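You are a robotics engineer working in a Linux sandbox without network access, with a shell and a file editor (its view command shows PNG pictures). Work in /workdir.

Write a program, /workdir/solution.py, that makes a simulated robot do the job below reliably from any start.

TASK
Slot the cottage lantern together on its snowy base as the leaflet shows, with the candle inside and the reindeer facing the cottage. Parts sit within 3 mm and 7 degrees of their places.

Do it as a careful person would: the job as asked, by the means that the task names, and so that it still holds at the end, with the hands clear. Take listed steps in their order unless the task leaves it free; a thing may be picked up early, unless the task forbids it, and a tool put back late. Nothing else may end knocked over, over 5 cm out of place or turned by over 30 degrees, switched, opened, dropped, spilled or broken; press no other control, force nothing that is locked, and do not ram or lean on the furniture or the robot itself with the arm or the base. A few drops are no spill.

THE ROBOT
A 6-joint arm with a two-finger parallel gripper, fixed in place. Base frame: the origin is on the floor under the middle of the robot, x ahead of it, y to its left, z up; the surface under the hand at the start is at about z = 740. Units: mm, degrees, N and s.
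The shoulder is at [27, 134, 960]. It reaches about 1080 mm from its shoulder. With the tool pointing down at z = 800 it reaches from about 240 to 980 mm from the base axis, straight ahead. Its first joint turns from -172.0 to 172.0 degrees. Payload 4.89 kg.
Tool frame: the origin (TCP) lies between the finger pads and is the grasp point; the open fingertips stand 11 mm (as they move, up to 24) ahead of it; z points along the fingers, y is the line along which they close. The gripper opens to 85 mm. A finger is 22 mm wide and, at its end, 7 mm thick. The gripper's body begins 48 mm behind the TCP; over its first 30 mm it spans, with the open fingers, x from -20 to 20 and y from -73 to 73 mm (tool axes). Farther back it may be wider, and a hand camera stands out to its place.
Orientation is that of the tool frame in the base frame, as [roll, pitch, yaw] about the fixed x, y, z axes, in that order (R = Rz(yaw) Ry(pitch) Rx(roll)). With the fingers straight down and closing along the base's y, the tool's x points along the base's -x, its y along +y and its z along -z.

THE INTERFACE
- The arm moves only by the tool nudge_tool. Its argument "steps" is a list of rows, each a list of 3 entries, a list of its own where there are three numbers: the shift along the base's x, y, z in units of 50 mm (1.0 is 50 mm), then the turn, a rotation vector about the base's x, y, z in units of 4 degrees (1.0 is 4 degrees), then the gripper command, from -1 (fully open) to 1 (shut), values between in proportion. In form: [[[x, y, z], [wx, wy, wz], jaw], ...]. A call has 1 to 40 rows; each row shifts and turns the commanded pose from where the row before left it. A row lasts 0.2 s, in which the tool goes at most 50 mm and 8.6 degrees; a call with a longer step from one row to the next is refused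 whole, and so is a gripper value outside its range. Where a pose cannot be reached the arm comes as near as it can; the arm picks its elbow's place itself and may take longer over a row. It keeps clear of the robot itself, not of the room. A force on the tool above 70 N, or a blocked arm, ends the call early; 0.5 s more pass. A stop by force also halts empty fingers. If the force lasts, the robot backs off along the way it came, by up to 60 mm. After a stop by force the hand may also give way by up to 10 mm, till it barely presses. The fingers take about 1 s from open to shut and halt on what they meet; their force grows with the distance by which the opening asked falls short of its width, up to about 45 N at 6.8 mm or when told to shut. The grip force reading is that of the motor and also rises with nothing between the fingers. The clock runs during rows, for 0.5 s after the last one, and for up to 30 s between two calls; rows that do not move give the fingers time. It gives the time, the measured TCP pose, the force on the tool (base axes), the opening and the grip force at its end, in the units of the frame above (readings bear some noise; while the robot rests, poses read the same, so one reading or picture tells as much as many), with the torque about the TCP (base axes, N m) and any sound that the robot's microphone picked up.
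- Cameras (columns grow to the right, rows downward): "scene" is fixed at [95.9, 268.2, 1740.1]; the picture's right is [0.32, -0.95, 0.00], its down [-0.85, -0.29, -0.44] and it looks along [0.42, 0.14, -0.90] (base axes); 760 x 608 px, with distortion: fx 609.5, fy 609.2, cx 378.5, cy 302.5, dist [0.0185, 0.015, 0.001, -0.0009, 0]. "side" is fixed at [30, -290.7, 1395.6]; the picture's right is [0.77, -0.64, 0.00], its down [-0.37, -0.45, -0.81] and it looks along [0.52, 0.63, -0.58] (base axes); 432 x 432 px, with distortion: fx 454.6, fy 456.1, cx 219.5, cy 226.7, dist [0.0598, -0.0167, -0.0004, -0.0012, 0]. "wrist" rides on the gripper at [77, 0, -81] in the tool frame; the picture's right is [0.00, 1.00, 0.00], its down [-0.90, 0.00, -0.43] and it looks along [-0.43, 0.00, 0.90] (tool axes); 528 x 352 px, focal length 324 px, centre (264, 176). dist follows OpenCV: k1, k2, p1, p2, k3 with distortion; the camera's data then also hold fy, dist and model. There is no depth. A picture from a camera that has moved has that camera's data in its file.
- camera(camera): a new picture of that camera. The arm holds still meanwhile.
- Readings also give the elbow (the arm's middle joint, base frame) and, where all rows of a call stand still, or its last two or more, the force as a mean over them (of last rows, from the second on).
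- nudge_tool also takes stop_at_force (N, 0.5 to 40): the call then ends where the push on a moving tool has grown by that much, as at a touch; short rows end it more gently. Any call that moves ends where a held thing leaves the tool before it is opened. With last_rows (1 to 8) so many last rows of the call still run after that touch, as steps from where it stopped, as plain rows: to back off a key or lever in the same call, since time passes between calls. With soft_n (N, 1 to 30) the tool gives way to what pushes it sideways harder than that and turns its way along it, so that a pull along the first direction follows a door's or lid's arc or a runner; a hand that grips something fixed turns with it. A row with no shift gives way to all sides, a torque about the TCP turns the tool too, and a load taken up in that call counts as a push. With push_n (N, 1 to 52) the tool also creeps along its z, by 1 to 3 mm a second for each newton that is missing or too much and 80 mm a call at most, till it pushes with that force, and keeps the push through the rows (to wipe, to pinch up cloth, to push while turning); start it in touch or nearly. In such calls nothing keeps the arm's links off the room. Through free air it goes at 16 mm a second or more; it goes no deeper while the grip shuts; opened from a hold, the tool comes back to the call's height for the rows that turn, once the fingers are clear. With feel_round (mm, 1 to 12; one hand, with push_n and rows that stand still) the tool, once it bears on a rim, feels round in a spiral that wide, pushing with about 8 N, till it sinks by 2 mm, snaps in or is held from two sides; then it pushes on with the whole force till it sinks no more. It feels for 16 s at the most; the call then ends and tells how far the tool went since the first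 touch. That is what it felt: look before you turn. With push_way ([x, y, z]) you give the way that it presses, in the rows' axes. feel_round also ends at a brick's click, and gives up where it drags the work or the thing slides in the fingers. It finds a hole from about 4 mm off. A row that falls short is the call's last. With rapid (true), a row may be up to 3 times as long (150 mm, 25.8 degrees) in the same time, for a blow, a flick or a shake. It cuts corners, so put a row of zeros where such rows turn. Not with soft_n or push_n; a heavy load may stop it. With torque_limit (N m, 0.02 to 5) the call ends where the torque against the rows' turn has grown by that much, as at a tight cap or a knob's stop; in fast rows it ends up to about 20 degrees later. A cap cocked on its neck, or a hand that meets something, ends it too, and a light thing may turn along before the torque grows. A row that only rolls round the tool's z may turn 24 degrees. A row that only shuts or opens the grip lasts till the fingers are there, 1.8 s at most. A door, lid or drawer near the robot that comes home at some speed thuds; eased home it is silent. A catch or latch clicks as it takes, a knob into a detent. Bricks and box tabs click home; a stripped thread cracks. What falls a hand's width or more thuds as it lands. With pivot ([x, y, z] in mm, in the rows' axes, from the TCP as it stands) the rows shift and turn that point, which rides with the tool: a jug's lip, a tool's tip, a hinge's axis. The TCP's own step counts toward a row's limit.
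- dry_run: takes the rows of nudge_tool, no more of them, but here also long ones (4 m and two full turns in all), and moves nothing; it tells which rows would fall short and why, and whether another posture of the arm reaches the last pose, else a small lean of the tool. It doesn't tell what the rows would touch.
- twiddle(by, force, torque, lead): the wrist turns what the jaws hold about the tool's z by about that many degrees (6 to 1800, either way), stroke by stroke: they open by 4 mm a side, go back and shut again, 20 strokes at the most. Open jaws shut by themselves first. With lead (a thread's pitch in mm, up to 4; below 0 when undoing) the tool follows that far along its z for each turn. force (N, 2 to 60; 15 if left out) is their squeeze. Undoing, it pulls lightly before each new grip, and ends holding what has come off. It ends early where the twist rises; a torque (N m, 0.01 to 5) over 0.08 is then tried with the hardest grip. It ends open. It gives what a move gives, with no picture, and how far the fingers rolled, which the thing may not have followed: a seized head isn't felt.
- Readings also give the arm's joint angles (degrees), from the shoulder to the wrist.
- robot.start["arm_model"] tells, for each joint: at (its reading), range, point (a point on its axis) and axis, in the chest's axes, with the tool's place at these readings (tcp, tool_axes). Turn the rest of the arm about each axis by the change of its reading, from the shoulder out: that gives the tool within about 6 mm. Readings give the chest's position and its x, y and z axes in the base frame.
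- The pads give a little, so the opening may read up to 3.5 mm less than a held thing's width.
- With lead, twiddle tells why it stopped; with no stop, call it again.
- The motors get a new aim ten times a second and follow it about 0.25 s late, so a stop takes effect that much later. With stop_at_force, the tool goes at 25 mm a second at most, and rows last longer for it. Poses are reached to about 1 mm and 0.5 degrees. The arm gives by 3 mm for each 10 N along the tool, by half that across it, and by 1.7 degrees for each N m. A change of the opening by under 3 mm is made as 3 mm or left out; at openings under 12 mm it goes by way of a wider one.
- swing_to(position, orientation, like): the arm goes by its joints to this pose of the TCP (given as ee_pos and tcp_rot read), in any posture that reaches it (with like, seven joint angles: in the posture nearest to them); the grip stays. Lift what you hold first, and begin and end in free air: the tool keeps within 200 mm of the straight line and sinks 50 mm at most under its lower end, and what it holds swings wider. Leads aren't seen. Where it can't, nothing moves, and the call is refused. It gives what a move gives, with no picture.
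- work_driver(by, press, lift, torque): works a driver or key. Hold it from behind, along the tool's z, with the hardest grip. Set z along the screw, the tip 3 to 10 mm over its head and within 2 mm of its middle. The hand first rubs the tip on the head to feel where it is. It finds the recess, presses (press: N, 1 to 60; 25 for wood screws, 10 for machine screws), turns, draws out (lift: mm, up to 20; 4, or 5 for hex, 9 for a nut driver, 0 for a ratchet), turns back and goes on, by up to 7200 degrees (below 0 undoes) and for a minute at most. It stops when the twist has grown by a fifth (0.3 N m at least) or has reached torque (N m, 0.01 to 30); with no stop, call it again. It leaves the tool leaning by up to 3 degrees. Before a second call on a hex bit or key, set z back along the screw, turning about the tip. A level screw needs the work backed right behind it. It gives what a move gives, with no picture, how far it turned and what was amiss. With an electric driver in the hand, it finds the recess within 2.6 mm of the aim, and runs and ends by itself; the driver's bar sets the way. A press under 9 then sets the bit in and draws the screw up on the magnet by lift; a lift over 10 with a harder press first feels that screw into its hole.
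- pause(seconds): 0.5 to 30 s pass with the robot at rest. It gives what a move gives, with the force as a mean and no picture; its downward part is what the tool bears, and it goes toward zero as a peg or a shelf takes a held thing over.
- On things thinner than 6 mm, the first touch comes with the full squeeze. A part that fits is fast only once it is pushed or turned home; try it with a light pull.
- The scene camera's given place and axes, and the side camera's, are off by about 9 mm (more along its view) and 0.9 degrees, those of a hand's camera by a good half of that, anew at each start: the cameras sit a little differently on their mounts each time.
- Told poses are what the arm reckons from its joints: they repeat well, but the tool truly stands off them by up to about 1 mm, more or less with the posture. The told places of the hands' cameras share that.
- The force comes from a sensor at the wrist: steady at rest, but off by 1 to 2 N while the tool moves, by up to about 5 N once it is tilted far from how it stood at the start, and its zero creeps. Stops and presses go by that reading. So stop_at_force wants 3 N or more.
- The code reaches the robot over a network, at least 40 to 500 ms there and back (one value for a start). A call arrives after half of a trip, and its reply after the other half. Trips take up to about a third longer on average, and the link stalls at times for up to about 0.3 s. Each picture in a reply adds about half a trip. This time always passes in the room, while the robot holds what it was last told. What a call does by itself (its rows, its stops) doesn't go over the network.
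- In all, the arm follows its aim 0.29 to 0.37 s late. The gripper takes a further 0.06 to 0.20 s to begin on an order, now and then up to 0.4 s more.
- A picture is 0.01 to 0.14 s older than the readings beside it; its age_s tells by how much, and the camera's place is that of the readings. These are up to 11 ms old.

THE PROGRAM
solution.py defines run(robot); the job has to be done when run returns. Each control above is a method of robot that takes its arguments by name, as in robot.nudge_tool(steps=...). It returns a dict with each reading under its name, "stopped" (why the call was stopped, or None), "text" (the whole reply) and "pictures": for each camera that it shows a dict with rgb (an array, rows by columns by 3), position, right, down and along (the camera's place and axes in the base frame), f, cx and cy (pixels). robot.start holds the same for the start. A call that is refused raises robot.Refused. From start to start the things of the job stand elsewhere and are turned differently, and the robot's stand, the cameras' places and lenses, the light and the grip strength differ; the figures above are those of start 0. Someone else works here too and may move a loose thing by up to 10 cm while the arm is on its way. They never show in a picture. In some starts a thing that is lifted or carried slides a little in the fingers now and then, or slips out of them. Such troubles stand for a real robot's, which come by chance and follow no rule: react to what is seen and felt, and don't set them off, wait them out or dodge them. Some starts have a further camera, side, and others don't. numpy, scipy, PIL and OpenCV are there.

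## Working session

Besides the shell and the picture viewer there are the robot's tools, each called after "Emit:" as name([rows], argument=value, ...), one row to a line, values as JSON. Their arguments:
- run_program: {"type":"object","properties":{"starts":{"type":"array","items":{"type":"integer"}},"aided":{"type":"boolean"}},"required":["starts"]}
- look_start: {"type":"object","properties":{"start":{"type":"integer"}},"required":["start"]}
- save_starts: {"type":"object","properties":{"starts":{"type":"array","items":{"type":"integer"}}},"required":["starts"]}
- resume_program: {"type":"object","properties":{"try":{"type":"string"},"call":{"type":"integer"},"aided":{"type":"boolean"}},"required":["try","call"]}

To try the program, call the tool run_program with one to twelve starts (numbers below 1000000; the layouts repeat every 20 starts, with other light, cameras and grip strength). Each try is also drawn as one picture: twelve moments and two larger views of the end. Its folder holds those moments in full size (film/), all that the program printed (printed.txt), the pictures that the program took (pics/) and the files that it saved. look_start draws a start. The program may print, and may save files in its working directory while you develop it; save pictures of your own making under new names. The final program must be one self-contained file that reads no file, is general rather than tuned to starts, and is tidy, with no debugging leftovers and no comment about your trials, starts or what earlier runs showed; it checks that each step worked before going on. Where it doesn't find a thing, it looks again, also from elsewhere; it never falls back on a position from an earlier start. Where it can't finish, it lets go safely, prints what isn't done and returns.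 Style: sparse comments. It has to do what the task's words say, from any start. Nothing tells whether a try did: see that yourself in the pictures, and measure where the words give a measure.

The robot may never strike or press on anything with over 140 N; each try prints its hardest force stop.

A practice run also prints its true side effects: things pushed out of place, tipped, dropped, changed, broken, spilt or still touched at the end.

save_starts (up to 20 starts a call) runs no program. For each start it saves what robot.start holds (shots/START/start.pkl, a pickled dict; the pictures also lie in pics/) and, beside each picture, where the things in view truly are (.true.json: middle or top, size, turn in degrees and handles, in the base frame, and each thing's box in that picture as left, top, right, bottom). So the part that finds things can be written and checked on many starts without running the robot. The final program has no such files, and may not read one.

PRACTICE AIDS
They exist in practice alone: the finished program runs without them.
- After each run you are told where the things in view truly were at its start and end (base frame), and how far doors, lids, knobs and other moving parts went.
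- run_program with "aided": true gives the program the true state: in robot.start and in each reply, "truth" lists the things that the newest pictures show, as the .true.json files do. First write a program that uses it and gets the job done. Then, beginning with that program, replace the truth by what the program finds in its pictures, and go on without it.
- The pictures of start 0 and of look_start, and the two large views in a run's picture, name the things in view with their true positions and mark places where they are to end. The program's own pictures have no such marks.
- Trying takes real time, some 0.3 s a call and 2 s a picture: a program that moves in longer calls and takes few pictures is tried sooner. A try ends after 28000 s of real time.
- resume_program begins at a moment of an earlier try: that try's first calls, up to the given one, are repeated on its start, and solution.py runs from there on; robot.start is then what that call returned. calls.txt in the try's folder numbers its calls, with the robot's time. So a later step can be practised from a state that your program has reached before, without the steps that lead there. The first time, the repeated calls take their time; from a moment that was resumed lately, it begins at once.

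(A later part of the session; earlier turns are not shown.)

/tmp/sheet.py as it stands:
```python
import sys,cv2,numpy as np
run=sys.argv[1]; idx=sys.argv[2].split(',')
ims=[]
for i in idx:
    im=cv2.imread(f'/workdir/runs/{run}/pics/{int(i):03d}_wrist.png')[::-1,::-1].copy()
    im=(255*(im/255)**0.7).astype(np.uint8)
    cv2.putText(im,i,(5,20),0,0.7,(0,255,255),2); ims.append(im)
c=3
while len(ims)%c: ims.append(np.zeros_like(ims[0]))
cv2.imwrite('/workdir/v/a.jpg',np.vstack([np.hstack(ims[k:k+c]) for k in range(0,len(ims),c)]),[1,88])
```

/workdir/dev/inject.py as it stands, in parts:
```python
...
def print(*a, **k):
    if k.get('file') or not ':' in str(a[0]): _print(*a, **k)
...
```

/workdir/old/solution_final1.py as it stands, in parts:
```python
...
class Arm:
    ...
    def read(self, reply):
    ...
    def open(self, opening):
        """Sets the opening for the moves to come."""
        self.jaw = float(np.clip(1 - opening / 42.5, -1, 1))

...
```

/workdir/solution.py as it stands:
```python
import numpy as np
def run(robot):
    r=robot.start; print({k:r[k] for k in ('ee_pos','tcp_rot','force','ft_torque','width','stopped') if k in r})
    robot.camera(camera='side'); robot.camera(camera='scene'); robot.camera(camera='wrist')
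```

```bash
cd /workdir; cp old/solution_final1.py solution.py; python3 - <<'E'
import glob,re
for d in sorted(glob.glob('runs/02[5-9]_*')+glob.glob('runs/030_*')):
    try: L=open(d+'/log.txt',errors='ignore').read().split('\n')
    except: continue
    part=None; seq=[]
    def flush():
        if len(seq)>1 and 'roof' not in part:
            print(d[5:],part); 
            for s in seq[:7]: print('    ',s)
            if len(seq)>7: print('     ...',len(seq),seq[-1])
        seq.clear()
    for l in L:
        if re.match(r'^[a-z]+( [a-z]+)*$',l): flush(); part=l
        elif '  seat' in l: seq.append(re.sub(r' +',' ',l[l.index('  seat')+7:]))
        elif 'sight' in l or 'rest' in l: flush()
    flush()
E
```

```text
025_start62 right wall
     (0, 0) [60.4 -0.4 0. -0.2 -0.2 0.1] -> [44.2 -1.8 0.4 -0.2 0.1 0.3] F [ 1.3 -0.4 2.1] True
     (0, 4) [60.6 3.9 0.3 -0.3 -0.2 -0.1] -> [51.7 2.8 0.4 -0.3 -0.1 0.1] F [ 0.1 -0.4 1.1] True
     (0, 0) [68.7 -0.7 0.2 -0.3 0.3 -0.1] -> [51.5 -1.8 0.3 -0.3 0.2 0.2] F [ 0.5 -0.1 1.6] True
     (0, 0.8) [68.2 1.7 -0.6 0.2 0. -0.3] -> [51.8 0.5 -1.1 0.2 -0.2 0.1] F [0.1 0.6 0.8] True
     (0, -0.8) [68.7 -0.2 -0.2 0.2 -0.2 0.1] -> [51.6 -1.2 -0.3 0.2 -0.2 0.1] F [1.3 1.5 0.5] True
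     (1.5, 0) [68.1 0.5 -2.2 0.2 -0.2 0.1] -> [51.7 -0. -2. 0.2 -0.2 0.1] F [0.4 0.8 0.6] True
     (-1.5, 0) [68.2 -0.4 2. -0.3 0.3 -0.2] -> [51.3 -1.2 1.7 -0.3 0.3 0.2] F [0.2 1. 0.3] True
     ... 13 (-3, 0) [67.8 -0. 3. -0.3 0.2 -0.3] -> [50.9 -1.2 3.2 -0.3 0.1 -0.1] F [-0.4 0.8 1.5] True
025_start62 right wall
     (0, 0) [65.1 0.4 0.2 -0.1 -0.4 -0.3] -> [51.4 1.2 1. -0.1 -0.3 -0.3] F [1. 0.1 0.2] True
     (0, 4) [68.1 3.9 0.4 -0.1 -0.4 -0.3] -> [51.4 4.9 0.9 -0.1 -0.2 -0.5] F [ 0.7 -0.5 -0.4] True
     (0, 0) [67.8 0. 0.5 -0.1 0. -0.1] -> [51.3 0.7 0.8 -0.1 0.1 -0.1] F [0.5 0.3 0.5] True
     (0, 0.8) [67.8 0.1 0.1 -0.1 0. -0.1] -> [51.3 1.7 1.2 -0.1 0.1 -0.1] F [1.7 0.7 0.1] True
     (0, -0.8) [68.3 -1. 0.3 -0.1 0. -0.1] -> [51.4 -0. 1.1 -0.1 0.1 -0.1] F [ 1.3 -0.1 0.1] True
     (1.5, 0) [68.4 -0. -1.4 -0.1 0. -0.1] -> [51.5 1. -1. -0.1 0.1 -0.1] F [1.4 0.5 0.3] True
     (-1.5, 0) [67.9 0.4 2.3 -0.1 0. -0.1] -> [51.2 0.5 2.3 -0.1 0.2 -0.4] F [ 1.5 0.4 -0.2] True
025_start62 right wall
     (0, 0) [ 0.2 0.4 68.9 0.1 0. 0.2] -> [-0.2 0.4 30.5 0.1 0. 0.2] F [1.3 0.6 0.4] True
     (0, 0.8) [-0.2 0.7 94.7 0.1 0. 0.2] -> [-0.2 0.9 30.1 0.1 0. 0.2] F [1.1 0.2 0.4] True
     (0, -0.8) [-0.5 -1.1 94.5 0.1 0. 0.2] -> [ 0.4 -1.2 0.2 -0.2 0.1 0.1] F [0.3 0.7 0.1] True
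025_start63 door gable
     (0, 0) [-0.2 -0.2 20.8 -0.2 0.1 0.2] -> [-0.2 -0.2 11.6 -0.2 0.1 0.2] F [-0.4 -0.4 0.7] True
     (0, 4) [-0.5 3.8 28.9 -0.2 0.1 0.2] -> [-0.5 3.8 11.5 -0.2 0.1 0.1] F [-0.5 -0.1 0.8] True
     (0, 0) [-0.2 -0.2 29.5 -0.2 0.1 0.2] -> [ 0.1 0. 0.5 -0. -0.1 0.1] F [-0.5 -0.1 1.2] True
025_start64 right fence
     (0, 0) [-0.1 0.8 21.5 0.1 0.2 -0.1] -> [ 0.1 1.1 11.1 0.2 0.1 -0.1] F [-0.1 0.3 1.2] True
     (0, 4) [ 0.2 4.1 28.1 0.1 0.2 -0.1] -> [-0. 4.2 11.1 0.1 0.2 -0.1] F [-0.8 0.4 1.5] True
     (0, 0) [-0.5 0.3 27.8 0.1 0.2 -0.1] -> [ 0. 0.9 10.7 0.2 0.1 -0.1] F [-0.1 0.3 1. ] True
     (0, 0.8) [-0.2 0.8 27.7 0.1 0.2 -0.1] -> [ 0.1 1.5 10.9 0.2 0.2 -0.1] F [-0.2 0.3 1.7] True
     (0, -0.8) [ 0.2 -0.3 28.3 0.1 0.2 -0.1] -> [ 0. -0.5 -0.2 0.1 0.2 -0.1] F [ 0.9 1.1 -0.3] True
025_start66 window gable
     (0, 0) [-0.3 0.6 21. 0.1 0.1 -0.1] -> [ 0.1 0.5 9.5 -0. 0.1 -0.1] F [2.1 0.1 1.8] True
     (0, 4) [-0.1 4.6 27.4 0.1 0.1 -0.1] -> [-0.2 4.6 11.4 0.1 -0. -0.1] F [1.8 0.5 1. ] True
     (0, 0) [-0.4 0.5 27.9 0.1 0.1 -0.1] -> [ 0.1 0.5 8.4 -0. -0. -0.1] F [ 1.4 -0.5 1.4] True
025_start70 reindeer
     (0, 0) [ 0.6 0.3 20.5 0.1 -0.2 0.1] -> [ 0.1 -0.1 17.4 -0. 0.2 0.1] F [-0.4 0.5 0.6] True
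     (0, 4) [ 0.2 4.5 34.2 -0. 0.1 0.1] -> [-0.1 4.6 28.3 -0. 0.2 0.1] F [ 0.3 -0.1 1.5] True
     (0, 0) [ 0.2 0. 44.6 -0. 0.1 0.1] -> [-0. -0. 17.1 -0. 0.1 0.1] F [-0.1 0.2 2. ] True
025_start72 window gable
     (0, 0) [-0.3 -0.1 20.1 -0.2 -0.1 0. ] -> [ 0.7 -0.3 10.5 -0.2 -0.1 0. ] F [ 0. -0.2 0.3] True
     (0, 4) [ 0. 4.1 27.9 -0.2 -0.1 0. ] -> [ 0.2 4.2 11.3 -0.2 -0.1 0. ] F [ 0. -0.2 1.5] True
     (0, 0) [-0.2 0.7 27.6 -0.2 -0.1 0. ] -> [ 1. -0.1 10.1 -0.2 -0.1 0. ] F [ 0.1 -0.1 0.3] True
     (0, 0.8) [ 0. 0.3 26.8 -0.2 -0.1 0. ] -> [ 0.5 0.7 9.6 -0.2 -0.1 0. ] F [-0.1 -0.2 0.3] True
     (0, -0.8) [-0.1 -0.2 27.1 -0.2 -0.1 0. ] -> [ 0.2 -1. 11.5 -0.2 -0.1 0. ] F [ 0.1 -0.3 1.5] True
     (1.5, 0) [ 1.8 0.1 27.7 -0.2 -0.1 0. ] -> [ 2.5 0.1 8.8 -0.2 -0.1 0. ] F [-0.3 -0.1 0.7] True
025_start77 door gable
     (0, 0) [-0.7 -0. 21.7 0. 0.4 0.4] -> [-0.4 -0.3 12.2 0. 0.1 0. ] F [-0.1 0.3 0.6] True
     (0, 4) [-0.4 3.8 28.3 0. 0.1 0. ] -> [-0.6 3.6 12.3 0. 0.1 0. ] F [-0.2 0. 1. ] True
     (0, 0) [ 0.1 -0.4 28.9 0. -0.4 0. ] -> [ 0.7 -0.5 1.3 0. -0. 0. ] F [-0.4 -0.1 0.8] True
025_start77 left wall
     (0, 0) [-0.2 0.4 69.2 0.2 -0.1 -0.1] -> [-0.7 0.5 30.3 0.2 -0.1 -0.2] F [-0.5 0.9 0.9] True
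     (0, 0.8) [-0.3 0.6 94.8 -0.3 -0.1 -0.1] -> [ 0.2 0.4 0.8 -0.3 0.2 -0.1] F [-0.6 0. 1.2] True
025_start77 reindeer
     (0, 0) [-19.6 0.2 0.5 -0. -0.3 -0. ] -> [-8.8 0.8 0.5 -0.1 -0. -0. ] F [-0.3 -1.1 1.5] True
     (0, 4) [-26.4 4. 0.5 -0.1 -0. -0. ] -> [-7.2 4.7 0.5 -0.2 -0. -0. ] F [-0.1 -0.9 2.4] True
025_start77 reindeer
     (0, 0) [-0.8 -0.4 21.3 -0.1 0.1 -0.1] -> [-0.8 -0.4 17.6 -0.1 0.1 -0.1] F [ 0.2 -0.4 1. ] True
     (0, 4) [-0.7 3.7 34.6 -0.1 0.1 -0.1] -> [-1.4 3.4 18.5 -0.1 0.1 -0.1] F [-0.1 -0.8 0.7] True
     (0, 0) [-0.2 -0.7 35.8 -0.1 0.1 -0.1] -> [-1. -0.8 6.4 -0.1 0.1 -0.1] F [-0.4 -0.6 1.8] True
027_start74 window gable
     (0, 0) [-0.7 1. 20.9 0.3 0.1 -0.1] -> [ 0.2 1.3 10.5 0.3 0. -0.1] F [0. 0.1 0.4] True
     (0, 4) [-0.2 4.4 28. 0.3 0.1 -0.1] -> [-0.1 4.5 11.1 0.3 0. -0.1] F [-0.7 0.3 1. ] True
     (0, 0) [-0.5 0.7 27.9 0.3 0.1 -0.1] -> [-0.3 1.1 10.7 0.2 0.2 -0.2] F [-0.8 0.2 0.7] True
     (0, 0.8) [-0. 1.4 27.3 0.1 0.2 -0.1] -> [-0.1 1.5 11.3 0.2 0.1 -0.2] F [-0.7 0.3 1. ] True
     (0, -0.8) [-0.7 -0.5 27.8 0.1 0.2 -0.1] -> [-0.8 -0.5 10.7 -0. 0.2 -0. ] F [-0.4 0.2 1.3] True
     (1.5, 0) [ 0.8 0.3 27.3 -0. 0.1 -0. ] -> [ 1.4 0.5 -0.1 -0. 0. -0. ] F [-0.3 0.2 1.4] True
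027_start74 pointed fir half
     (0, 0) [-0.3 0. 86.2 0.1 0.3 -0. ] -> [-0.6 -0.2 46.5 0.1 0.3 -0. ] F [-0.5 0.1 0.9] True
     (0, 0.8) [ 0.2 1.6 129. 0.1 0.3 -0. ] -> [ 0.9 0.4 3.8 0.1 0.4 -0. ] F [-0.4 0. 1.5] True
027_start75 left wall
     (0, 0) [ 0.5 -0.3 69.4 -0. -0.3 -0. ] -> [ 1.4 -0.3 30.2 -0. -0.7 -0. ] F [0. 0.2 0.6] True
     (0, 0.8) [ 0.2 0.5 94.9 -0. 0. -0. ] -> [-0.1 0.7 0.8 -0. 0.1 -0. ] F [ 0.3 -0.8 0.1] True
027_start75 left fence
     (0, 0) [ 1. -0. 20.9 0.2 -0.3 -0. ] -> [ 0.9 -0.3 10.1 -0.1 0.1 0.4] F [-0.6 -0.8 0.6] True
     (0, 4) [-0.3 3.9 27.1 0.2 -0.3 -0. ] -> [-0.2 4.1 10.6 0.2 -0.3 -0. ] F [-0.2 -0.4 1.5] True
     (0, 0) [-0.4 -0.2 27.1 0.2 -0.3 -0. ] -> [-0.3 0.3 -0.5 0. -0.1 0. ] F [ 0.2 -0.7 2.2] True
027_start76 left wall
     (0, 0) [21.1 0.3 0.1 0. 0.1 0.2] -> [10.9 0.3 0.1 -0. 0. 0.5] F [3.8 2. 3.3] True
     (0, 4) [27.6 4.1 0.3 -0. 0.2 -0.2] -> [11. 4.2 -0.2 0. -0. 0.1] F [2.6 1.7 2.9] True
     (0, 0) [28.4 0.5 0.7 -0. 0. -0. ] -> [-1.1 0.8 0.2 -0.1 0.1 0.3] F [2.9 1. 7.7] False
027_start76 left wall
     (0, 0) [-0.4 -0.4 19.9 -0.4 -0. -0.4] -> [-0.1 -0.4 11.9 -0.4 -0.2 -0.4] F [1.2 1.5 2.2] True
     (0, 4) [ 0.1 4.3 28.4 -0.4 -0. 0.1] -> [ 0.4 3.8 11.8 -0.4 -0.2 0.1] F [0.4 2. 1.9] True
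     (0, 0) [ 0. 0.1 27.9 -0.4 -0. 0.1] -> [-0.1 -0.6 -0.1 -0.4 -0.1 0.2] F [-0.2 1.3 10. ] False
027_start76 reindeer
     (0, 0) [-0.3 -0.4 47.8 0. -0.1 0. ] -> [ 0.1 0. 21.4 0.1 -0.4 0.1] F [-0.9 0.4 1.8] True
     (0, 4) [-0.1 3.7 38.4 0.1 0.1 0.1] -> [ 0. 3.1 32.7 0.1 0.1 0.1] F [-0.2 1.1 1.4] True
     (0, 0) [-0.5 -0.9 48.4 0.1 0.1 0.1] -> [-0.2 -0.4 21.5 0.1 -0.1 0.1] F [-1. 0. 1.4] True
027_start78 window gable
     (0, 0) [-0. 0.1 21.3 0.1 0.1 -0.2] -> [-0.9 -0.1 10. 0.1 0.1 -0.2] F [-0.8 0. 1. ] True
     (0, 4) [ 0.3 3.9 27. 0.1 0.1 -0.2] -> [-0.1 3.8 11.4 0.1 -0. -0.2] F [-0.2 0. 1.7] True
     (0, 0) [ 0. -0.3 28.2 0.1 0.1 -0.2] -> [-0.6 -0.6 0.5 0.1 -0. -0.2] F [-0.3 0.3 1.1] True
027_start78 tabbed fir half
     (0, 0) [ 0.1 -0.3 21.8 -0.1 0.1 0.2] -> [ 0.4 -0.7 11.4 -0.1 -0. 0.2] F [-0.3 0.1 1.5] True
     (0, 4) [-0.3 4. 27.9 -0.1 0.1 0.2] -> [ 0.3 3.7 11.4 -0.1 0.1 0.2] F [-0.8 0.6 1.7] True
     (0, 0) [-0.2 0.1 28.2 -0.1 0.1 0.2] -> [-0.4 -0.4 9.5 -0.1 0.1 0.2] F [-0.5 0.6 0.6] True
     (0, 0.8) [ 0.3 0.5 26.9 -0.1 0.1 0.2] -> [ 0.2 0.5 11.1 -0.1 0.1 0.2] F [-0.6 0. 2.2] True
     (0, -0.8) [ 0. -0.4 27.8 -0.1 0.1 0.2] -> [-0.3 -0.5 0.3 -0.1 -0. 0.2] F [-0.4 0.1 1.5] True
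027_start78 left fence
     (0, 0) [ 0.9 0.2 20.9 0. -0. 0.1] -> [ 1. 0.3 10.4 -0.1 -0. 0.1] F [-0.6 0. 1.5] True
     (0, 4) [ 0.5 3.6 27. 0. 0.1 0. ] -> [ 0.4 3.8 10.3 -0.1 0.1 0. ] F [-0.7 -0.3 1.9] True
     (0, 0) [ 0.3 -0.2 27.3 0. -0. 0.1] -> [-0.2 -0.2 -0.7 -0.1 0.1 0. ] F [-1.8 -1.1 8.8] False
027_start83 reindeer
     (0, 0) [-0.2 -0.4 19.9 0.1 0.2 0.1] -> [ 0. -0.4 16.4 0.1 0.2 0.1] F [0.6 0.5 1.7] True
     (0, 4) [-0.4 4.1 33.1 0.1 0.2 0.1] -> [-0.6 4.1 17.6 0. 0.1 0. ] F [1. 0.9 1.1] True
     (0, 0) [-0.3 0.4 35. 0. 0. 0.1] -> [-0.2 0.2 16.4 0. 0. 0.1] F [0.6 0.8 1.3] True
     (0, 0.8) [-0.2 0.2 32.9 0.1 0. 0.1] -> [-0.3 1. 17.6 0. 0. 0.1] F [0.4 0.9 1.2] True
     (0, -0.8) [ 0.4 -1. 33.8 0. 0. 0.1] -> [ 0.4 -0.4 16.3 0.1 0. 0. ] F [0.9 1.1 1.8] True
     (1.5, 0) [ 2. 0.1 33.5 0.1 0. 0.1] -> [0.8 0.1 5.2 0. 0. 0.1] F [1. 0.5 1.9] True
027_start83 right fence
     (0, 0) [ 0.1 -0.9 20.4 -0.2 -0.3 0.4] -> [-0. -0.8 10.5 -0.3 -0.1 0.4] F [0.1 0.2 1.9] True
     (0, 4) [-0. 3.9 26.8 0.1 0. 0.4] -> [-0.1 3.8 10.2 0.1 0. 0.4] F [-0.7 0.6 1.9] True
     (0, 0) [ 0.5 -0.3 27.6 0.1 0.1 0.4] -> [-0.4 -0.7 10.4 0.1 0.1 0.4] F [0.4 0.7 1.2] True
     (0, 0.8) [-0.3 0.3 27.2 0.1 0.1 0.4] -> [-0.5 0.3 -0.7 -0. -0.1 0.4] F [-1. 1.5 8.3] False
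028_start10 pointed fir half
     (0, 0) [ 0.2 -0.7 20.2 -0.2 -0. 0.3] -> [ 0.5 -0.3 11.3 -0.2 -0.1 0.3] F [-1. -1.1 0.2] True
     (0, 4) [ 0.8 3.2 27.6 -0.1 -0. 0.3] -> [ 0.5 3.4 11.8 -0.1 -0.1 0.3] F [-1.7 -0.3 0.9] True
     (0, 0) [ 0.7 0.1 28.5 0. -0.4 0.3] -> [ 1. -0.4 -0.5 -0.4 -0.4 0.2] F [-1.6 -0.2 -0.4] True
028_start17 left wall
     (0, 0) [20.9 0.2 -0.6 -0.2 0. -0.1] -> [11.3 -0.2 0.1 -0.3 -0. -0.1] F [ 0. 1.5 -1.2] True
     (0, 4) [27.7 4.3 -0.3 -0.3 0.4 -0.2] -> [11.2 4.3 -0.2 -0.2 0.3 -0.2] F [-0.2 1.1 -1.6] True
     (0, 0) [28.5 -0.3 0.3 -0.2 0.2 -0. ] -> [-1. -0.3 0.2 -0.3 -0.1 0.3] F [-0.5 0.2 3.4] False
028_start2 left wall
     (0, 0) [20.6 -0.4 -0.3 -0.1 0.3 -0.2] -> [10.9 0.1 -0. -0.1 0.3 -0.2] F [ 1. -1.5 0.7] True
     (0, 4) [28.6 3.3 0.2 -0.2 0. -0.1] -> [11.5 3.6 0.1 -0.2 0.1 -0.1] F [ 1.5 -1.7 3. ] True
     (0, 0) [28.5 -0.4 0.1 -0.1 0.1 -0.2] -> [11.4 0. 0.1 -0.2 0.2 0.2] F [ 0.9 -1.6 1.6] True
     (0, 0.8) [28.4 1.3 -0.5 0.4 0.1 0. ] -> [11.7 1.5 -0.7 0.4 0.1 0.1] F [ 1.3 -1.3 2.4] True
     (0, -0.8) [28.5 -0.3 -0.1 0.3 0.2 0.2] -> [-0.2 -0.5 -0.2 0.3 0.2 0.3] F [ 1.3 -0.9 2.1] True
028_start2 left wall
     (0, 0) [-0.7 0.5 21. 0. 0.1 0.1] -> [-1.1 0.8 11.4 0. 0.1 0.1] F [1.1 3.1 4.3] True
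     (0, 4) [-0.8 3.8 28. 0. 0.1 0.1] -> [-0.4 4.9 11.4 0.1 0.5 0.1] F [0.4 3.6 5.3] True
     (0, 0) [-0.7 0.3 28.5 -0. -0. 0.2] -> [-1.9 0.5 3.4 0.1 0.5 0.2] F [0.8 2.9 4.2] True
028_start2 pointed fir half
     (0, 0) [ 0.3 0.5 20.6 -0. -0.1 -0.4] -> [ 0.1 0.5 11.1 -0.1 -0.2 -0.4] F [ 1.2 -1.3 3.4] True
     (0, 4) [ 0.3 4.1 28.3 0. 0. 0. ] -> [ 0.4 4. 11.7 -0.4 0.1 0. ] F [ 1.3 -0.5 2.8] True
     (0, 0) [ 0.2 0.2 28.8 -0. -0.2 -0. ] -> [ 0.6 -0.2 -0.7 -0.4 -0.2 -0. ] F [ 1.3 -1.8 2.6] True
028_start2 right fence
     (0, 0) [-18.6 0. 0.5 0. -0. -0. ] -> [-10. 0.1 0.5 0.1 -0. 0.3] F [ 0.4 -1.4 2.2] True
     (0, 4) [-26.7 4.4 0.9 0.3 -0.2 -0.1] -> [-10. 4.2 0.8 0.3 -0.2 -0.1] F [ 0.7 -0.7 2.6] True
     (0, 0) [-27.7 0.5 0.5 0.2 -0.1 0.2] -> [-10.5 0.2 0.5 0.1 -0. 0.4] F [ 0.7 -1.1 2.2] True
     (0, 0.8) [-27.3 0. 0.2 -0. 0.2 0.3] -> [-10.9 0.1 0.2 -0. 0. 0.6] F [ 1. -0.5 2.6] True
     (0, -0.8) [-27.7 -1.4 -0.5 0. -0.1 -0.1] -> [-10.4 -1.4 -0.4 0.1 0. 0.2] F [ 0.4 -0.9 2.3] True
     (1.5, 0) [-27.3 -0.5 1.2 0.3 0.1 0.1] -> [ 0.2 -0.3 1.2 0.4 0.1 0.1] F [ 1.8 -0.5 2.9] True
028_start6 door gable
     (0, 0) [ 0.3 1. 21.8 0.2 -0. -0. ] -> [ 0.5 1. 12. 0.2 -0. -0. ] F [-0.7 0.2 0.9] True
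     (0, 4) [-0. 4.6 28.3 0.3 -0. -0. ] -> [ 0.2 4.3 12. 0.3 -0. -0. ] F [0. 0.1 0.8] True
     (0, 0) [ 0. 0.8 28.2 0.2 -0. -0. ] -> [ 0.1 0.9 11.8 0.2 -0. -0. ] F [ 0.1 -0.3 0.6] True
     (0, 0.8) [-0.2 0.8 28.9 0.2 -0. -0. ] -> [ 0.2 1.2 11.9 0.2 -0. -0. ] F [-0.2 -0.2 0.6] True
     (0, -0.8) [ 0.7 0.2 29.3 0.2 -0. -0. ] -> [-0.1 -0.2 1.1 0.2 -0. -0. ] F [-0.3 -0.1 0.7] True
028_start6 right wall
     (0, 0) [-1.2 0.2 69.1 0.1 0.3 0.4] -> [-1.2 0.3 52.7 0.2 0.7 0.4] F [ 0.1 -0.6 0.6] True
     (0, 0.8) [ -1. 1. 117.4 0.3 0.2 0.4] -> [-0.3 0.8 53. 0.3 0.3 0.5] F [-0.2 -0.3 0.9] True
     (0, -0.8) [ -0.2 -0.2 117.5 0.3 0.2 0.4] -> [-1. -0.2 52.6 0.3 0.6 0.5] F [-0.3 -0.6 0.4] True
     (1.5, 0) [ 1.3 0.1 117.7 0.1 0. 0.1] -> [ 0.2 -0.2 52.7 0.1 0.5 0.2] F [ 0.4 -0.6 0.3] True
     (-1.5, 0) [ -2.2 0. 117.6 0.1 0.4 0.2] -> [-2.9 0.1 52.4 0.1 0.5 0.2] F [ 0. -0.4 0.6] True
     (0, 1.6) [ -0.6 1.9 117.1 0.3 0.1 0.2] -> [-1.1 2. 87.8 0.2 0.4 0.2] F [ 0.5 -0.3 -0.4] True
     (0, -1.6) [ -1.3 -1.5 152.2 0.2 0.4 0.2] -> [-1.2 -0.9 51.8 -0. 0.2 0.3] F [ 0.2 -0.3 0.1] True
028_start6 right wall
     (0, 0) [ 0.3 -0.5 20.5 -0.3 0.1 -0.2] -> [ 0.6 0.3 11.3 -0.3 0.1 -0.2] F [ 1.4 -0.1 1.1] True
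     (0, 4) [ 0.3 3.9 27.7 -0.3 0.1 -0.2] -> [ 0.3 4.4 11.3 -0.2 0.4 -0.1] F [ 0.6 -0.3 1.1] True
     (0, 0) [-0.3 0.5 28. 0.4 0.1 -0.1] -> [-0.3 1.3 11.5 0.4 0.1 -0.1] F [ 1. -0.2 1.3] True
     (0, 0.8) [-0.3 0.8 28. 0.3 0.1 -0.1] -> [-0.6 2. 11.5 0.4 0.1 -0.1] F [ 0.9 -0.3 1.5] True
     (0, -0.8) [-0.7 -0.5 28.2 0.4 0.1 -0.1] -> [-0.5 -0.2 -0.6 0.3 0.5 0. ] F [-0.6 -1.2 8.1] False
028_start6 right wall
     (0, 0) [-0.8 0.2 21. -0.1 0.2 0.1] -> [-0.9 0.1 11.5 -0. 0.4 0.2] F [ 0.2 -1. 0.9] True
     (0, 4) [-0.4 3.9 28.4 0.2 -0.1 0.2] -> [-0.7 4.6 12.1 0.2 -0. 0.3] F [ 0.1 -0.6 0.5] True
     (0, 0) [-0. -0.4 28.6 0.2 -0.1 0.2] -> [-1.2 -0.3 11.6 0.1 0.5 0.4] F [ 0.1 -1.1 0.3] True
     (0, 0.8) [-0.9 0.9 28.6 0.3 0.1 0.4] -> [-0.8 1.5 11.9 0.3 -0. 0.4] F [-0.2 -0.2 0.7] True
     (0, -0.8) [-0.1 -0.7 28.4 -0.2 -0.1 -0.1] -> [ 0.2 -0.7 11.9 -0.2 -0.1 -0.1] F [ 0.2 -0.9 0.8] True
     (1.5, 0) [ 2. -0.2 28.7 -0.2 -0.1 -0.1] -> [ 1.8 0.1 10.9 -0.3 -0.2 -0.1] F [ 0. -0.8 0.4] True
     (-1.5, 0) [-1.3 -0.3 28.6 -0.3 -0.2 -0.1] -> [-1.4 0.1 12. -0.2 0.2 -0. ] F [ 0.4 -0.6 0.3] True
     ... 13 (-3, 0) [-3.1 -0.1 28. 0.2 -0.3 -0.2] -> [-3.1 0.2 12.4 0.2 0.2 -0. ] F [ 0.1 -0.3 0.8] True
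028_start6 right wall
     (0, 0) [ -0.1 -0.2 141.6 -0. -0.1 -0.2] -> [-0.6 -0.1 77.3 -0.1 -0.1 -0.2] F [-0.1 0. 0.2] True
     (0, 0.8) [ -0.9 0.7 142.6 -0. -0.1 -0.2] -> [-0.4 0.5 77.4 -0.1 -0.3 -0.2] F [ 0. -0.2 0.3] True
     (0, -0.8) [ 0.2 -0.8 142.1 -0. -0.3 -0.2] -> [ 0.2 -1.4 40.7 -0. -0.3 -0.2] F [ 0.4 -0.3 1.4] True
028_start7 window gable
     (0, 0) [-0.1 -1.2 20.4 -0.3 0. -0.2] -> [-0.3 -1.5 11.7 -0.6 0.1 -0.1] F [2.2 4.1 0.2] True
     (0, 4) [ 0.4 3.3 29.8 -0.1 -0.1 -0.1] -> [ 0.9 3.2 13. -0.3 -0. -0. ] F [ 1.8 4.4 -0.1] True
     (0, 0) [-0.5 0.2 30.7 -0. -0. -0.1] -> [-0.6 -0.1 1.6 -0.2 0.1 -0.1] F [1.4 4. 0.3] True
029_start84 tabbed fir half
     (0, 0) [-0.2 -0.1 20.8 0.3 0.4 0.2] -> [-0.2 0.3 17.4 0.3 0.3 0.2] F [0.1 0. 1.6] True
     (0, 4) [-0.3 3.4 34.8 0.3 0.4 0.2] -> [-0. 3.8 28.6 0.3 0.3 0.2] F [0. 0. 1.5] True
     (0, 0) [ 0.1 -0.1 45.7 0.3 0.4 0.2] -> [-0.2 0.2 17.5 0.3 0.3 0.2] F [ 0.2 -0.2 1.3] True
029_start87 door gable
     (0, 0) [ 0.4 -0.4 56.6 0.1 0.1 0. ] -> [ 0.1 -0.2 42. 0. 0.1 0. ] F [0. 0. 1.4] True
     (0, 4) [ 0.1 4.1 58.2 0.1 0.1 0. ] -> [ 0.2 3.9 53. 0.1 0.1 0. ] F [ 0.3 -0.3 1.1] True
     (0, 0) [-0.6 0.4 69.2 0.1 0.1 0. ] -> [ 0.1 -0.4 41.9 0.1 0.1 0. ] F [ 0.5 -0.4 0.6] True
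029_start87 window gable
     (0, 0) [-0.1 -0.8 20.4 -0.2 -0. -0.2] -> [-0.6 -1. 11.1 -0.3 0.3 -0.1] F [-1.5 -1.5 1.6] True
     (0, 4) [-0.4 3.8 28.1 -0.3 0.3 -0.1] -> [-0.1 3.9 11.1 -0.3 0.4 -0.2] F [-1.7 -1.8 1.4] True
     (0, 0) [ 0.5 -0.4 28. -0.1 -0. -0.2] -> [ 0. 0.4 0.4 -0.1 0.2 -0.2] F [-1.8 -2.3 0.9] True
029_start89 window gable
     (0, 0) [-0.8 0.2 21.3 0.1 0.2 0.4] -> [ 0.4 0.1 10.3 -0. 0.4 0.3] F [-0.8 -1.1 0.3] True
     (0, 4) [-0.5 4.5 27.3 0.2 0. -0.1] -> [-0.5 4.5 10.9 0.2 -0.1 -0.1] F [ 0.2 -0.2 0.4] True
     (0, 0) [ 0.3 0.2 28.5 0.2 0. -0.1] -> [ 0.4 0.1 -0.4 -0.2 0. -0.1] F [-1.8 -0.8 10.5] False
029_start91 reindeer
     (0, 0) [ 0.3 -0.3 20.9 -0.1 -0.2 -0.1] -> [ 0.2 -0.7 8.9 -0.2 0. -0.1] F [-1.3 1.5 -0.5] True
     (0, 4) [ 0.2 3.7 25.8 -0.2 -0.2 -0.1] -> [ 0.5 4.1 10.8 -0.1 -0.3 -0.1] F [1.1 0.3 1.1] True
     (0, 0) [ 0.7 -0.2 27.8 -0.1 -0.2 -0.1] -> [ 0.3 -0.4 -0.3 -0.1 -0.2 -0.1] F [0.3 0.9 1.3] True
029_start92 tabbed fir half
     (0, 0) [ 0. 0.3 48.1 0. 0.2 0.3] -> [-0.3 0. 23.3 -0.1 -0. 0.3] F [-0.3 0.1 1.4] True
     (0, 4) [-0.1 4.2 40. -0.1 0.1 0.3] -> [ 0.2 4.1 34.1 -0.1 -0. 0.3] F [-1.4 -0.4 0.2] True
     (0, 0) [-0.3 -0. 50.7 -0.1 0.1 0.3] -> [-0.2 0.1 23.3 -0.1 -0. 0.3] F [-0.1 0.1 1.2] True
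030_start100 door gable
     (0, 0) [-0.7 0.8 19.4 0.2 0.3 -0. ] -> [-0.9 0.7 11.2 0.2 0.3 -0. ] F [-0.2 -0.5 0.1] True
     (0, 4) [-0.6 4.1 27.5 0.2 0.3 -0. ] -> [-0.6 4.5 11.6 0.2 0.3 -0. ] F [ 0.1 -0.3 1.6] True
     (0, 0) [-0.3 0.9 28.4 0.2 0.3 -0. ] -> [-0.4 0.1 0.6 0.2 0.2 -0. ] F [ 0.4 -0.2 1.6] True
030_start100 right wall
     (0, 0) [ 0.3 -0.5 67.9 -0.1 0. -0.2] -> [ 0.5 -0.2 30.4 -0.1 0. -0.2] F [-0.4 -0.4 1.2] True
     (0, 0.8) [ 0.2 0.7 95.3 -0.1 0. -0.2] -> [ 0.7 0.1 30.4 -0.1 0. -0.2] F [ 0.1 -0.4 0.7] True
     (0, -0.8) [ 0.3 -1.4 94.6 -0.1 0. -0.2] -> [ 0.5 -0.7 30.3 -0.1 0. -0.1] F [-0.7 -0.5 0.6] True
     (1.5, 0) [ 2.1 1. 94.9 0.4 0.1 -0.2] -> [ 1.9 0.8 30.2 0.3 0. -0.2] F [-0.5 -0.8 0.7] True
     (-1.5, 0) [-1. 0.2 95. 0.3 0.1 -0.2] -> [-1.2 0.6 0.4 0.3 0. -0.2] F [ 0.3 -0.2 1.1] True
030_start101 window gable
     (0, 0) [ 0. -0. 21.3 -0. 0.1 -0.1] -> [-0.3 0.1 11.3 -0. 0.2 -0.1] F [ 0.3 -0.2 0.9] True
     (0, 4) [-0.2 3.6 28.5 -0. 0.1 -0.1] -> [-0.5 3.9 11.6 -0. 0. -0.1] F [-0.2 -0.8 1.2] True
     (0, 0) [-0.6 -0.4 28.8 -0. 0.1 -0.1] -> [ 0.4 -0.3 0.7 -0. 0.1 -0.1] F [-0.8 -1.4 1.1] True
030_start101 tabbed fir half
     (0, 0) [-0.1 -0.2 21.6 -0.1 -0.2 -0.1] -> [ 0.3 -0.2 10.3 -0.1 -0.3 -0.1] F [-0.8 -0.4 1.2] True
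     (0, 4) [ 0.3 4. 27.7 -0.1 -0.2 -0.1] -> [-0.2 4. 11.7 -0.1 -0.2 -0.1] F [-0.2 -0.4 1.4] True
     (0, 0) [ 0.6 -0.8 28.3 -0.1 -0.2 -0.1] -> [ 0.5 -0.5 0.4 -0.1 -0.2 -0.1] F [-0.3 -0.3 1.7] True
030_start101 left fence
     (0, 0) [-0.3 -0.2 20.9 0.4 -0. 0.1] -> [ 0. -0.1 10.5 0.4 0.1 0.2] F [-0.6 -0.1 2.4] True
     (0, 4) [-0.1 4.2 27.7 0.4 -0. 0.2] -> [ 0.3 4. 10.7 0.4 -0. 0.2] F [-0.4 -1. 2.1] True
     (0, 0) [ 0.3 -0.4 27.3 0.4 -0. 0.1] -> [-0.3 -0.4 10.7 0.4 0.1 0.2] F [-1.1 -0.5 2.5] True
     (0, 0.8) [-0.3 0.6 27.6 0.4 -0. 0.2] -> [-0.4 1. -0.3 0.4 0.1 0.2] F [ 0. -0.4 2.4] True
030_start101 right fence
     (0, 0) [ 0.4 0.5 20.1 -0.2 0.2 0.3] -> [ 0.2 0.7 9.4 -0.2 0.3 0.3] F [-1.1 -0.4 1.9] True
     (0, 4) [ 0. 3.8 26.7 -0.2 0.3 0.3] -> [ 0.5 3.7 10.5 -0.2 0.2 0.3] F [-0.7 -0.5 1.4] True
     (0, 0) [ 0.3 0.1 27.5 -0.2 0.2 0.3] -> [ 0. 0.7 -0.2 -0.2 0.2 0.2] F [-0.6 -0.7 2. ] True
030_start102 reindeer
     (0, 0) [ 0.2 0.2 21.6 -0.3 -0. 0.3] -> [-0.1 -0. 14.9 -0.3 -0. 0.3] F [0.2 0. 1.6] True
     (0, 4) [-0.1 3.7 31.7 -0.3 -0. 0.3] -> [-0.2 3.7 16.1 -0.3 -0. 0.3] F [-0.1 0.4 0.6] True
     (0, 0) [-0.6 -0.4 32.8 -0.3 -0. 0.3] -> [-0.1 -0.2 15.1 -0.3 -0. 0.3] F [0.5 0.4 1.2] True
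     (0, 0.8) [-0.4 -0.1 31.7 -0.3 -0. 0.3] -> [ 0.2 0.4 4. -0.3 -0.1 0.3] F [0.1 0.1 2. ] True
030_start103 door gable
     (0, 0) [-0. 0.9 21.5 0.3 0.2 0.4] -> [ 0.1 0.9 11.5 0.3 0.2 0.4] F [-0.4 0.4 1.8] True
     (0, 4) [ 0. 4.8 28.1 0.3 0.2 0.4] -> [ 0.2 5.1 11.3 0.3 0.2 0.4] F [0.2 0.6 1.5] True
     (0, 0) [-0.4 0.5 28.3 0.3 0.2 0.4] -> [-0.1 1.3 11.3 0.3 0.2 0.4] F [ 0. -0.1 1.3] True
     (0, 0.8) [-0.2 1.2 28.1 0.3 0.2 0.4] -> [-0.2 1.9 11.3 0.3 0.2 0.4] F [-0.2 -0.3 1.2] True
     (0, -0.8) [-0.4 -0.3 28.2 0.3 0.2 0.4] -> [-0.2 0. 0.3 0.2 0.1 0.4] F [-1.7 0.3 10.6] False
030_start103 tabbed fir half
     (0, 0) [ 0.3 0.5 19.7 0.1 -0.1 0. ] -> [-0.3 -0. 9.3 0.1 -0.1 0. ] F [-0.3 0.3 0.3] True
     (0, 4) [-0.1 4.1 26.1 0.1 -0.1 0. ] -> [ 0. 4. 10.9 0.1 -0.1 0. ] F [-0.7 0.3 1.2] True
     (0, 0) [ 0.5 0.1 27.9 0.1 -0.1 0. ] -> [ 0.2 -0. 0.1 0.1 -0.2 0. ] F [-3.5 0.3 10.4] False
030_start103 left fence
     (0, 0) [-0.4 -0.1 20.7 -0.2 -0.1 0.1] -> [-0.4 -0.3 10.7 -0.2 -0.1 0.1] F [-0.3 1.3 1.9] True
     (0, 4) [ 0.3 3.9 27. -0.2 -0.1 0.1] -> [-0.1 3.5 10.7 -0.2 -0.1 0.1] F [-0.3 1.4 1.7] True
     (0, 0) [ 0.8 -0.2 27.2 -0.2 -0.1 0.1] -> [ 0.1 -0.5 10.6 -0.2 -0.1 0.1] F [-0.5 1.1 2.2] True
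     (0, 0.8) [ 0.1 0.7 27.7 -0.2 -0.1 0.1] -> [ 0.2 0.7 -0.3 -0.3 -0. 0. ] F [-3.4 1.6 10.9] False
030_start103 right fence
     (0, 0) [-0.1 0. 20.7 0. 0.4 -0.2] -> [ 0.4 0. 8.9 0.1 0.4 -0.1] F [-1.9 1. 0.8] True
     (0, 4) [-0.2 4.2 26.2 -0.1 -0.1 -0.1] -> [-0.5 4.1 10.6 -0.1 -0.1 -0.1] F [-1.2 1.4 2.3] True
     (0, 0) [ 0.3 0.1 27.2 -0.1 -0.1 -0.1] -> [-0.1 -0.1 -0.4 -0.1 -0.1 -0.1] F [-0.5 1.4 2. ] True
030_start95 pointed fir half
     (0, 0) [ 0.2 0.4 85.4 -0.1 0.2 0.2] -> [ 0.6 0. 41.2 -0.1 0.2 0.2] F [0.2 0.3 0.2] True
     (0, 0.8) [ 0.5 1.5 124.2 0.3 -0.1 -0.3] -> [ 0.1 0.8 -0.2 -0. -0.4 -0.3] F [ 0.2 -0.1 0.4] True
030_start95 reindeer
     (0, 0) [-0.2 0.1 19.8 -0. -0. 0.1] -> [-0.7 -0.2 9.7 -0. -0. 0.1] F [ 0.7 -0.1 -1. ] True
     (0, 4) [-0.5 4.3 27.6 -0. -0. 0.1] -> [ 0.1 4.2 11.6 -0. -0. 0.1] F [ 0.1 -0.7 1.9] True
     (0, 0) [ 0.3 0.2 27.9 -0. -0. 0.1] -> [-0.4 0.2 10. -0. -0.1 0.1] F [ 0.2 -0.2 0.1] True
     (0, 0.8) [ 0.5 0.9 27.3 -0. -0. 0.1] -> [ 0.2 0.5 10.4 -0. -0. 0.1] F [ 0. -0.1 0.7] True
     (0, -0.8) [ 0. -0.9 27.1 -0. -0. 0.1] -> [-0.2 -0.5 0.5 -0. -0. 0.1] F [0. 0.1 1.4] True
030_start96 window gable
     (0, 0) [ 0.3 0.7 20.5 0. -0.4 -0.3] -> [ 0.4 0.6 10.9 0.1 -0.2 -0.4] F [-0.4 0.8 0.7] True
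     (0, 4) [-0. 4.5 28.1 0.1 -0.1 0.1] -> [ 0.6 3.9 11.3 0.1 -0.2 0.1] F [0.4 1.2 0.9] True
     (0, 0) [ 0.1 0.2 28. 0.1 -0.1 0.1] -> [ 0.4 -0.6 0.3 -0.1 -0.3 0.2] F [-2.9 -0.5 10.4] False
030_start97 right fence
     (0, 0) [ 0.7 0.6 20.5 -0.1 -0.2 0.3] -> [ 0.1 -0.2 9.2 -0.1 -0.2 0.3] F [ 0.3 -0.2 -0.1] True
     (0, 4) [ 0.6 4. 26.8 -0.1 -0.1 -0.2] -> [ 0.9 4.1 10.9 -0.1 -0.1 -0.2] F [ 0.9 -0.4 0.9] True
     (0, 0) [ 0.8 -0.1 27.1 -0.1 -0.1 -0.2] -> [ 0.2 0.4 -0.1 -0.1 -0.1 -0.2] F [ 1.1 -0.7 1. ] True
030_start99 reindeer
     (0, 0) [ 0.2 0.2 20.5 0.1 0.1 0.1] -> [-0.4 0.3 10. -0. 0. 0. ] F [-0.3 -0.6 0.5] True
     (0, 4) [-0. 4. 26.9 -0. 0. 0.1] -> [-0.1 3.9 11.1 -0. -0.1 0.1] F [ 1.3 -0.1 1. ] True
     (0, 0) [-0.3 0.3 27.8 -0. 0. 0.1] -> [-0.8 0.1 9.2 -0. 0. 0. ] F [ 0.6 -0.4 0.2] True
     (0, 0.8) [ 0.5 0.9 26.5 -0. 0. 0.1] -> [ 0.2 1.1 11. -0. -0.1 0.1] F [ 0.9 -0.1 0.7] True
     (0, -0.8) [ 0.6 -0.7 27.7 -0. 0. 0.1] -> [-0.3 -0.3 0. -0. -0.1 0.1] F [0.5 0. 0.7] True
```

```bash
cd /workdir; cat > solution.py <<'E'
import numpy as np
def run(robot):
    r=robot.start; print({k:r[k] for k in ('ee_pos','force','width') if k in r}, (r['stopped'] or '')[:18])
    robot.camera(camera='side'); r=robot.camera(camera='wrist')
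    print([t for t in r['truth'] if 'tabbed' in t['name']])
E
```

```text
(no output)
```

Emit:
resume_program(try="031_start105", call=372, aided=true)

```text
start 105: the program ran to its end; ended at 793 s after 2 calls; force stops 0; side effects: cottage tree low is still touched; picture: runs/037_start105/film.png
truly, at the start (base frame, mm): snowy base middle [569.0, 296.0, 748.0], turned 12.0 degrees; battery candle middle [559.0, -89.0, 781.0], turned -153.0 degrees; door gable middle [613.0, 552.0, 796.0], turned -88.0 degrees; window gable middle [609.0, 682.0, 796.0], turned -88.0 degrees; side wall middle [557.0, 680.0, 772.0], turned -88.0 degrees; side wall middle [561.0, 550.0, 772.0], turned -88.0 degrees; dormer roof middle [451.0, 665.0, 766.0], turned -7.0 degrees; chimney roof middle [490.0, 538.0, 772.0], turned -2.0 degrees; tabbed fir half middle [620.0, 118.0, 787.0], turned -90.0 degrees; pointed fir half middle [620.0, 30.0, 789.0], turned -90.0 degrees; reindeer middle [620.0, -55.0, 783.0], turned -90.0 degrees; picket fence middle [550.0, 80.0, 764.0], turned -90.0 degrees; picket fence middle [550.0, -20.0, 764.0], turned -90.0 degrees; garden board middle [550.0, 30.0, 747.0], turned -90.0 degrees
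truly, at the end (base frame, mm): snowy base middle [568.0, 297.0, 748.0], turned 12.0 degrees; door gable middle [540.0, 276.0, 797.0], turned 12.0 degrees; window gable middle [527.0, 339.0, 797.0], turned 12.0 degrees; side wall middle [570.0, 316.0, 785.0], turned 102.0 degrees; side wall middle [496.0, 300.0, 785.0], turned 102.0 degrees; dormer roof middle [495.0, 299.0, 832.0], turned 12.0 degrees; chimney roof middle [575.0, 316.0, 837.0], turned 12.0 degrees; tabbed fir half middle [629.0, 337.0, 800.0], turned 12.0 degrees; pointed fir half middle [620.0, 30.0, 789.0], turned -90.0 degrees; reindeer middle [620.0, -55.0, 783.0], turned -90.0 degrees; picket fence middle [550.0, 80.0, 764.0], turned -90.0 degrees; picket fence middle [550.0, -20.0, 764.0], turned -90.0 degrees; cottage lantern leaflet middle [859.0, 368.0, 873.0], turned -101.0 degrees; wall board middle [529.0, 614.0, 747.0], turned -88.0 degrees; garden board middle [550.0, 30.0, 747.0], turned -90.0 degrees
{'ee_pos': [625.5, 336.8, 808.3], 'force': [0.0, 0.4, 1.3], 'width': 3.9} stopped in row 20:
[{'name': 'tabbed fir half', 'centre': [629.0, 337.0, 800.0], 'size': [56.0, 4.0, 87.0], 'yaw': 12.0, 'tilt': 24, 'foot_top_z': [749.0, 851.0]}]
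```

```bash
cd /workdir; cp old/solution_final1.py solution.py; python3 - <<'E'
import cv2,glob,numpy as np
ims=[]
for r in ('033','035','036','037'):
    f=sorted(glob.glob(f'runs/{r}_*/pics/*_side.png'))[-1]; im=cv2.imread(f)
    w=cv2.imread(sorted(glob.glob(f'runs/{r}_*/pics/*_wrist.png'))[-1])[::-1,::-1]
    a=cv2.resize(im[130:300,130:300],(400,400),interpolation=cv2.INTER_CUBIC); b=cv2.resize(w[0:352,88:440],(400,400))
    ims.append((255*(np.vstack([a,b])/255)**0.7).astype(np.uint8))
cv2.imwrite('v/a.jpg',np.hstack(ims))
E
```

```text
(no output)
```

View /workdir/v/a.jpg

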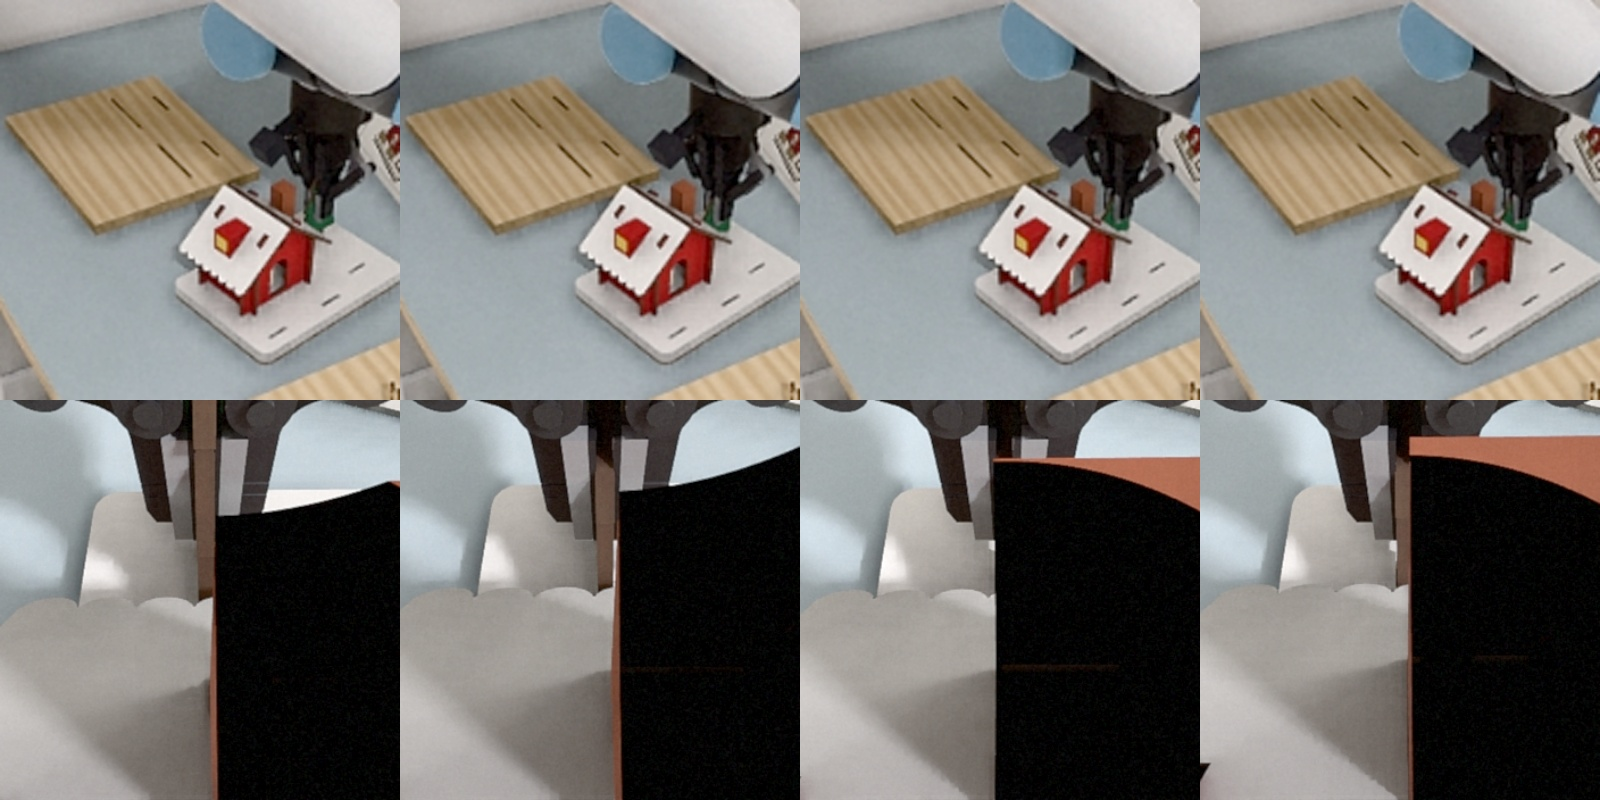

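```bash
cd /workdir; ls runs/033_start105/pics | tail -5; sed -n 160,180p dev/shapes.py; grep -n "^TAB\|^HOUSE\|^PITCH\|^RIDGE\|^SLOTS" -A1 dev/shapes.py; python3 /tmp/sheet.py 031_start105 366,417,423,426,434,437
```

```text
375_side.png
376_scene.json
376_scene.png
377_wrist.json
377_wrist.png


GABLE = mirrored([(50, 0), (50, 51.6), (41.8, 58.5), (40.3, 56), (40.3, 30), (35.7, 30), (35.7, 56),
                  (34.2, 58.8), (34.2, 64.9), (24.5, 73), (28.2, 77.5), (28.1, 79.2), (19.2, 86.6),
                  (17.5, 86.5), (13.8, 82), (0, RIDGE)])
GABLE_TABS = [(23.6, 0, 82.9), (-23.6, 0, 82.9)]
STAR = [tuple(np.array([0, 66]) + (7.5, 3.5)[k % 2] * heading(90 + 36 * k)[:2]) for k in range(10)]
BOUGHS = [(28, 0), (28, 6), (16, 30), (23, 30), (11, 55), (17, 55)]
PICKETS = [(x + dx, y) for x in (20, 10, 0, -10, -20)
           for dx, y in ((3.5, 20), (3.5, 24), (0, 29.3), (-3.5, 24), (-3.5, 20))][1:-1]
DEER = [(-20, 0), (20, 0), (20, 4.2), (17.2, 4.2), (15.6, 23.9), (17, 27.5), (16.4, 30.9), (21.4, 35.2),
        (20.2, 37.6), (14.2, 33.5), (8.4, 35.1), (-7.4, 35.2), (-11.6, 48.9), (-8.4, 55.9), (-1.3, 62.3),
        (-2.6, 64.2), (-5.4, 63.1), (-6.7, 66.6), (-8.9, 66.2), (-8.3, 60.4), (-10.7, 58.3), (-15.2, 63.2),
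        (-17, 61.8), (-12.5, 55), (-14.6, 50.2), (-24, 46.8), (-26.1, 44.5), (-26.1, 42.1), (-24.1, 40),
        (-17.8, 40.4), (-14.6, 29), (-14.3, 23.1), (-15.2, 4.2), (-20, 4.2)]

DOOR_GABLE = plate([GABLE, [(-12, 5), (12, 5)] + arc(0, 35, 12, 0, 180), STAR], 40)
WINDOW_GABLE = plate([GABLE, arc(0, 68, 6, 0, 340, 20)] + panes(36, 11), 40)
WALL = plate([mirrored([(29.7, 30), (29.7, 2.5), (28.2, 0)][::-1]
                       + [(34.3, 30), (34.3, 2.5), (35.8, 0), (42, 0), (42, 58.6)])] + panes(31.5, 10))
TABBED_FIR = plate([mirrored(BOUGHS + [(7.6, 76), (3.8, 76), (2.3, 73.5), (2.3, 42)])], 24)
149:TAB = 11.0
150:PITCH = 40.0
151:RIDGE = 93.6
152-
--
180:TABBED_FIR = plate([mirrored(BOUGHS + [(7.6, 76), (3.8, 76), (2.3, 73.5), (2.3, 42)])], 24)
181-POINTED_FIR = plate([mirrored([(2.3, 42), (2.3, 2.5), (3.8, 0)] + BOUGHS + [(0, 92)])])
--
197:SLOTS = {"door": (-32, -14, 40.6), "window": (-32, 50, 40.6), "fir": (67, 28, 24.6),
198-         "deer": (62, -38, 24.6), "left": (-70, -56, 24.6), "right": (4, -56, 24.6)}
199:HOUSE = np.array([-32.0, 18.0, 0.0])
200-RIM = [p for k, (x, y) in enumerate(((92, 62), (-92, 62), (-92, -62), (92, -62)))
```

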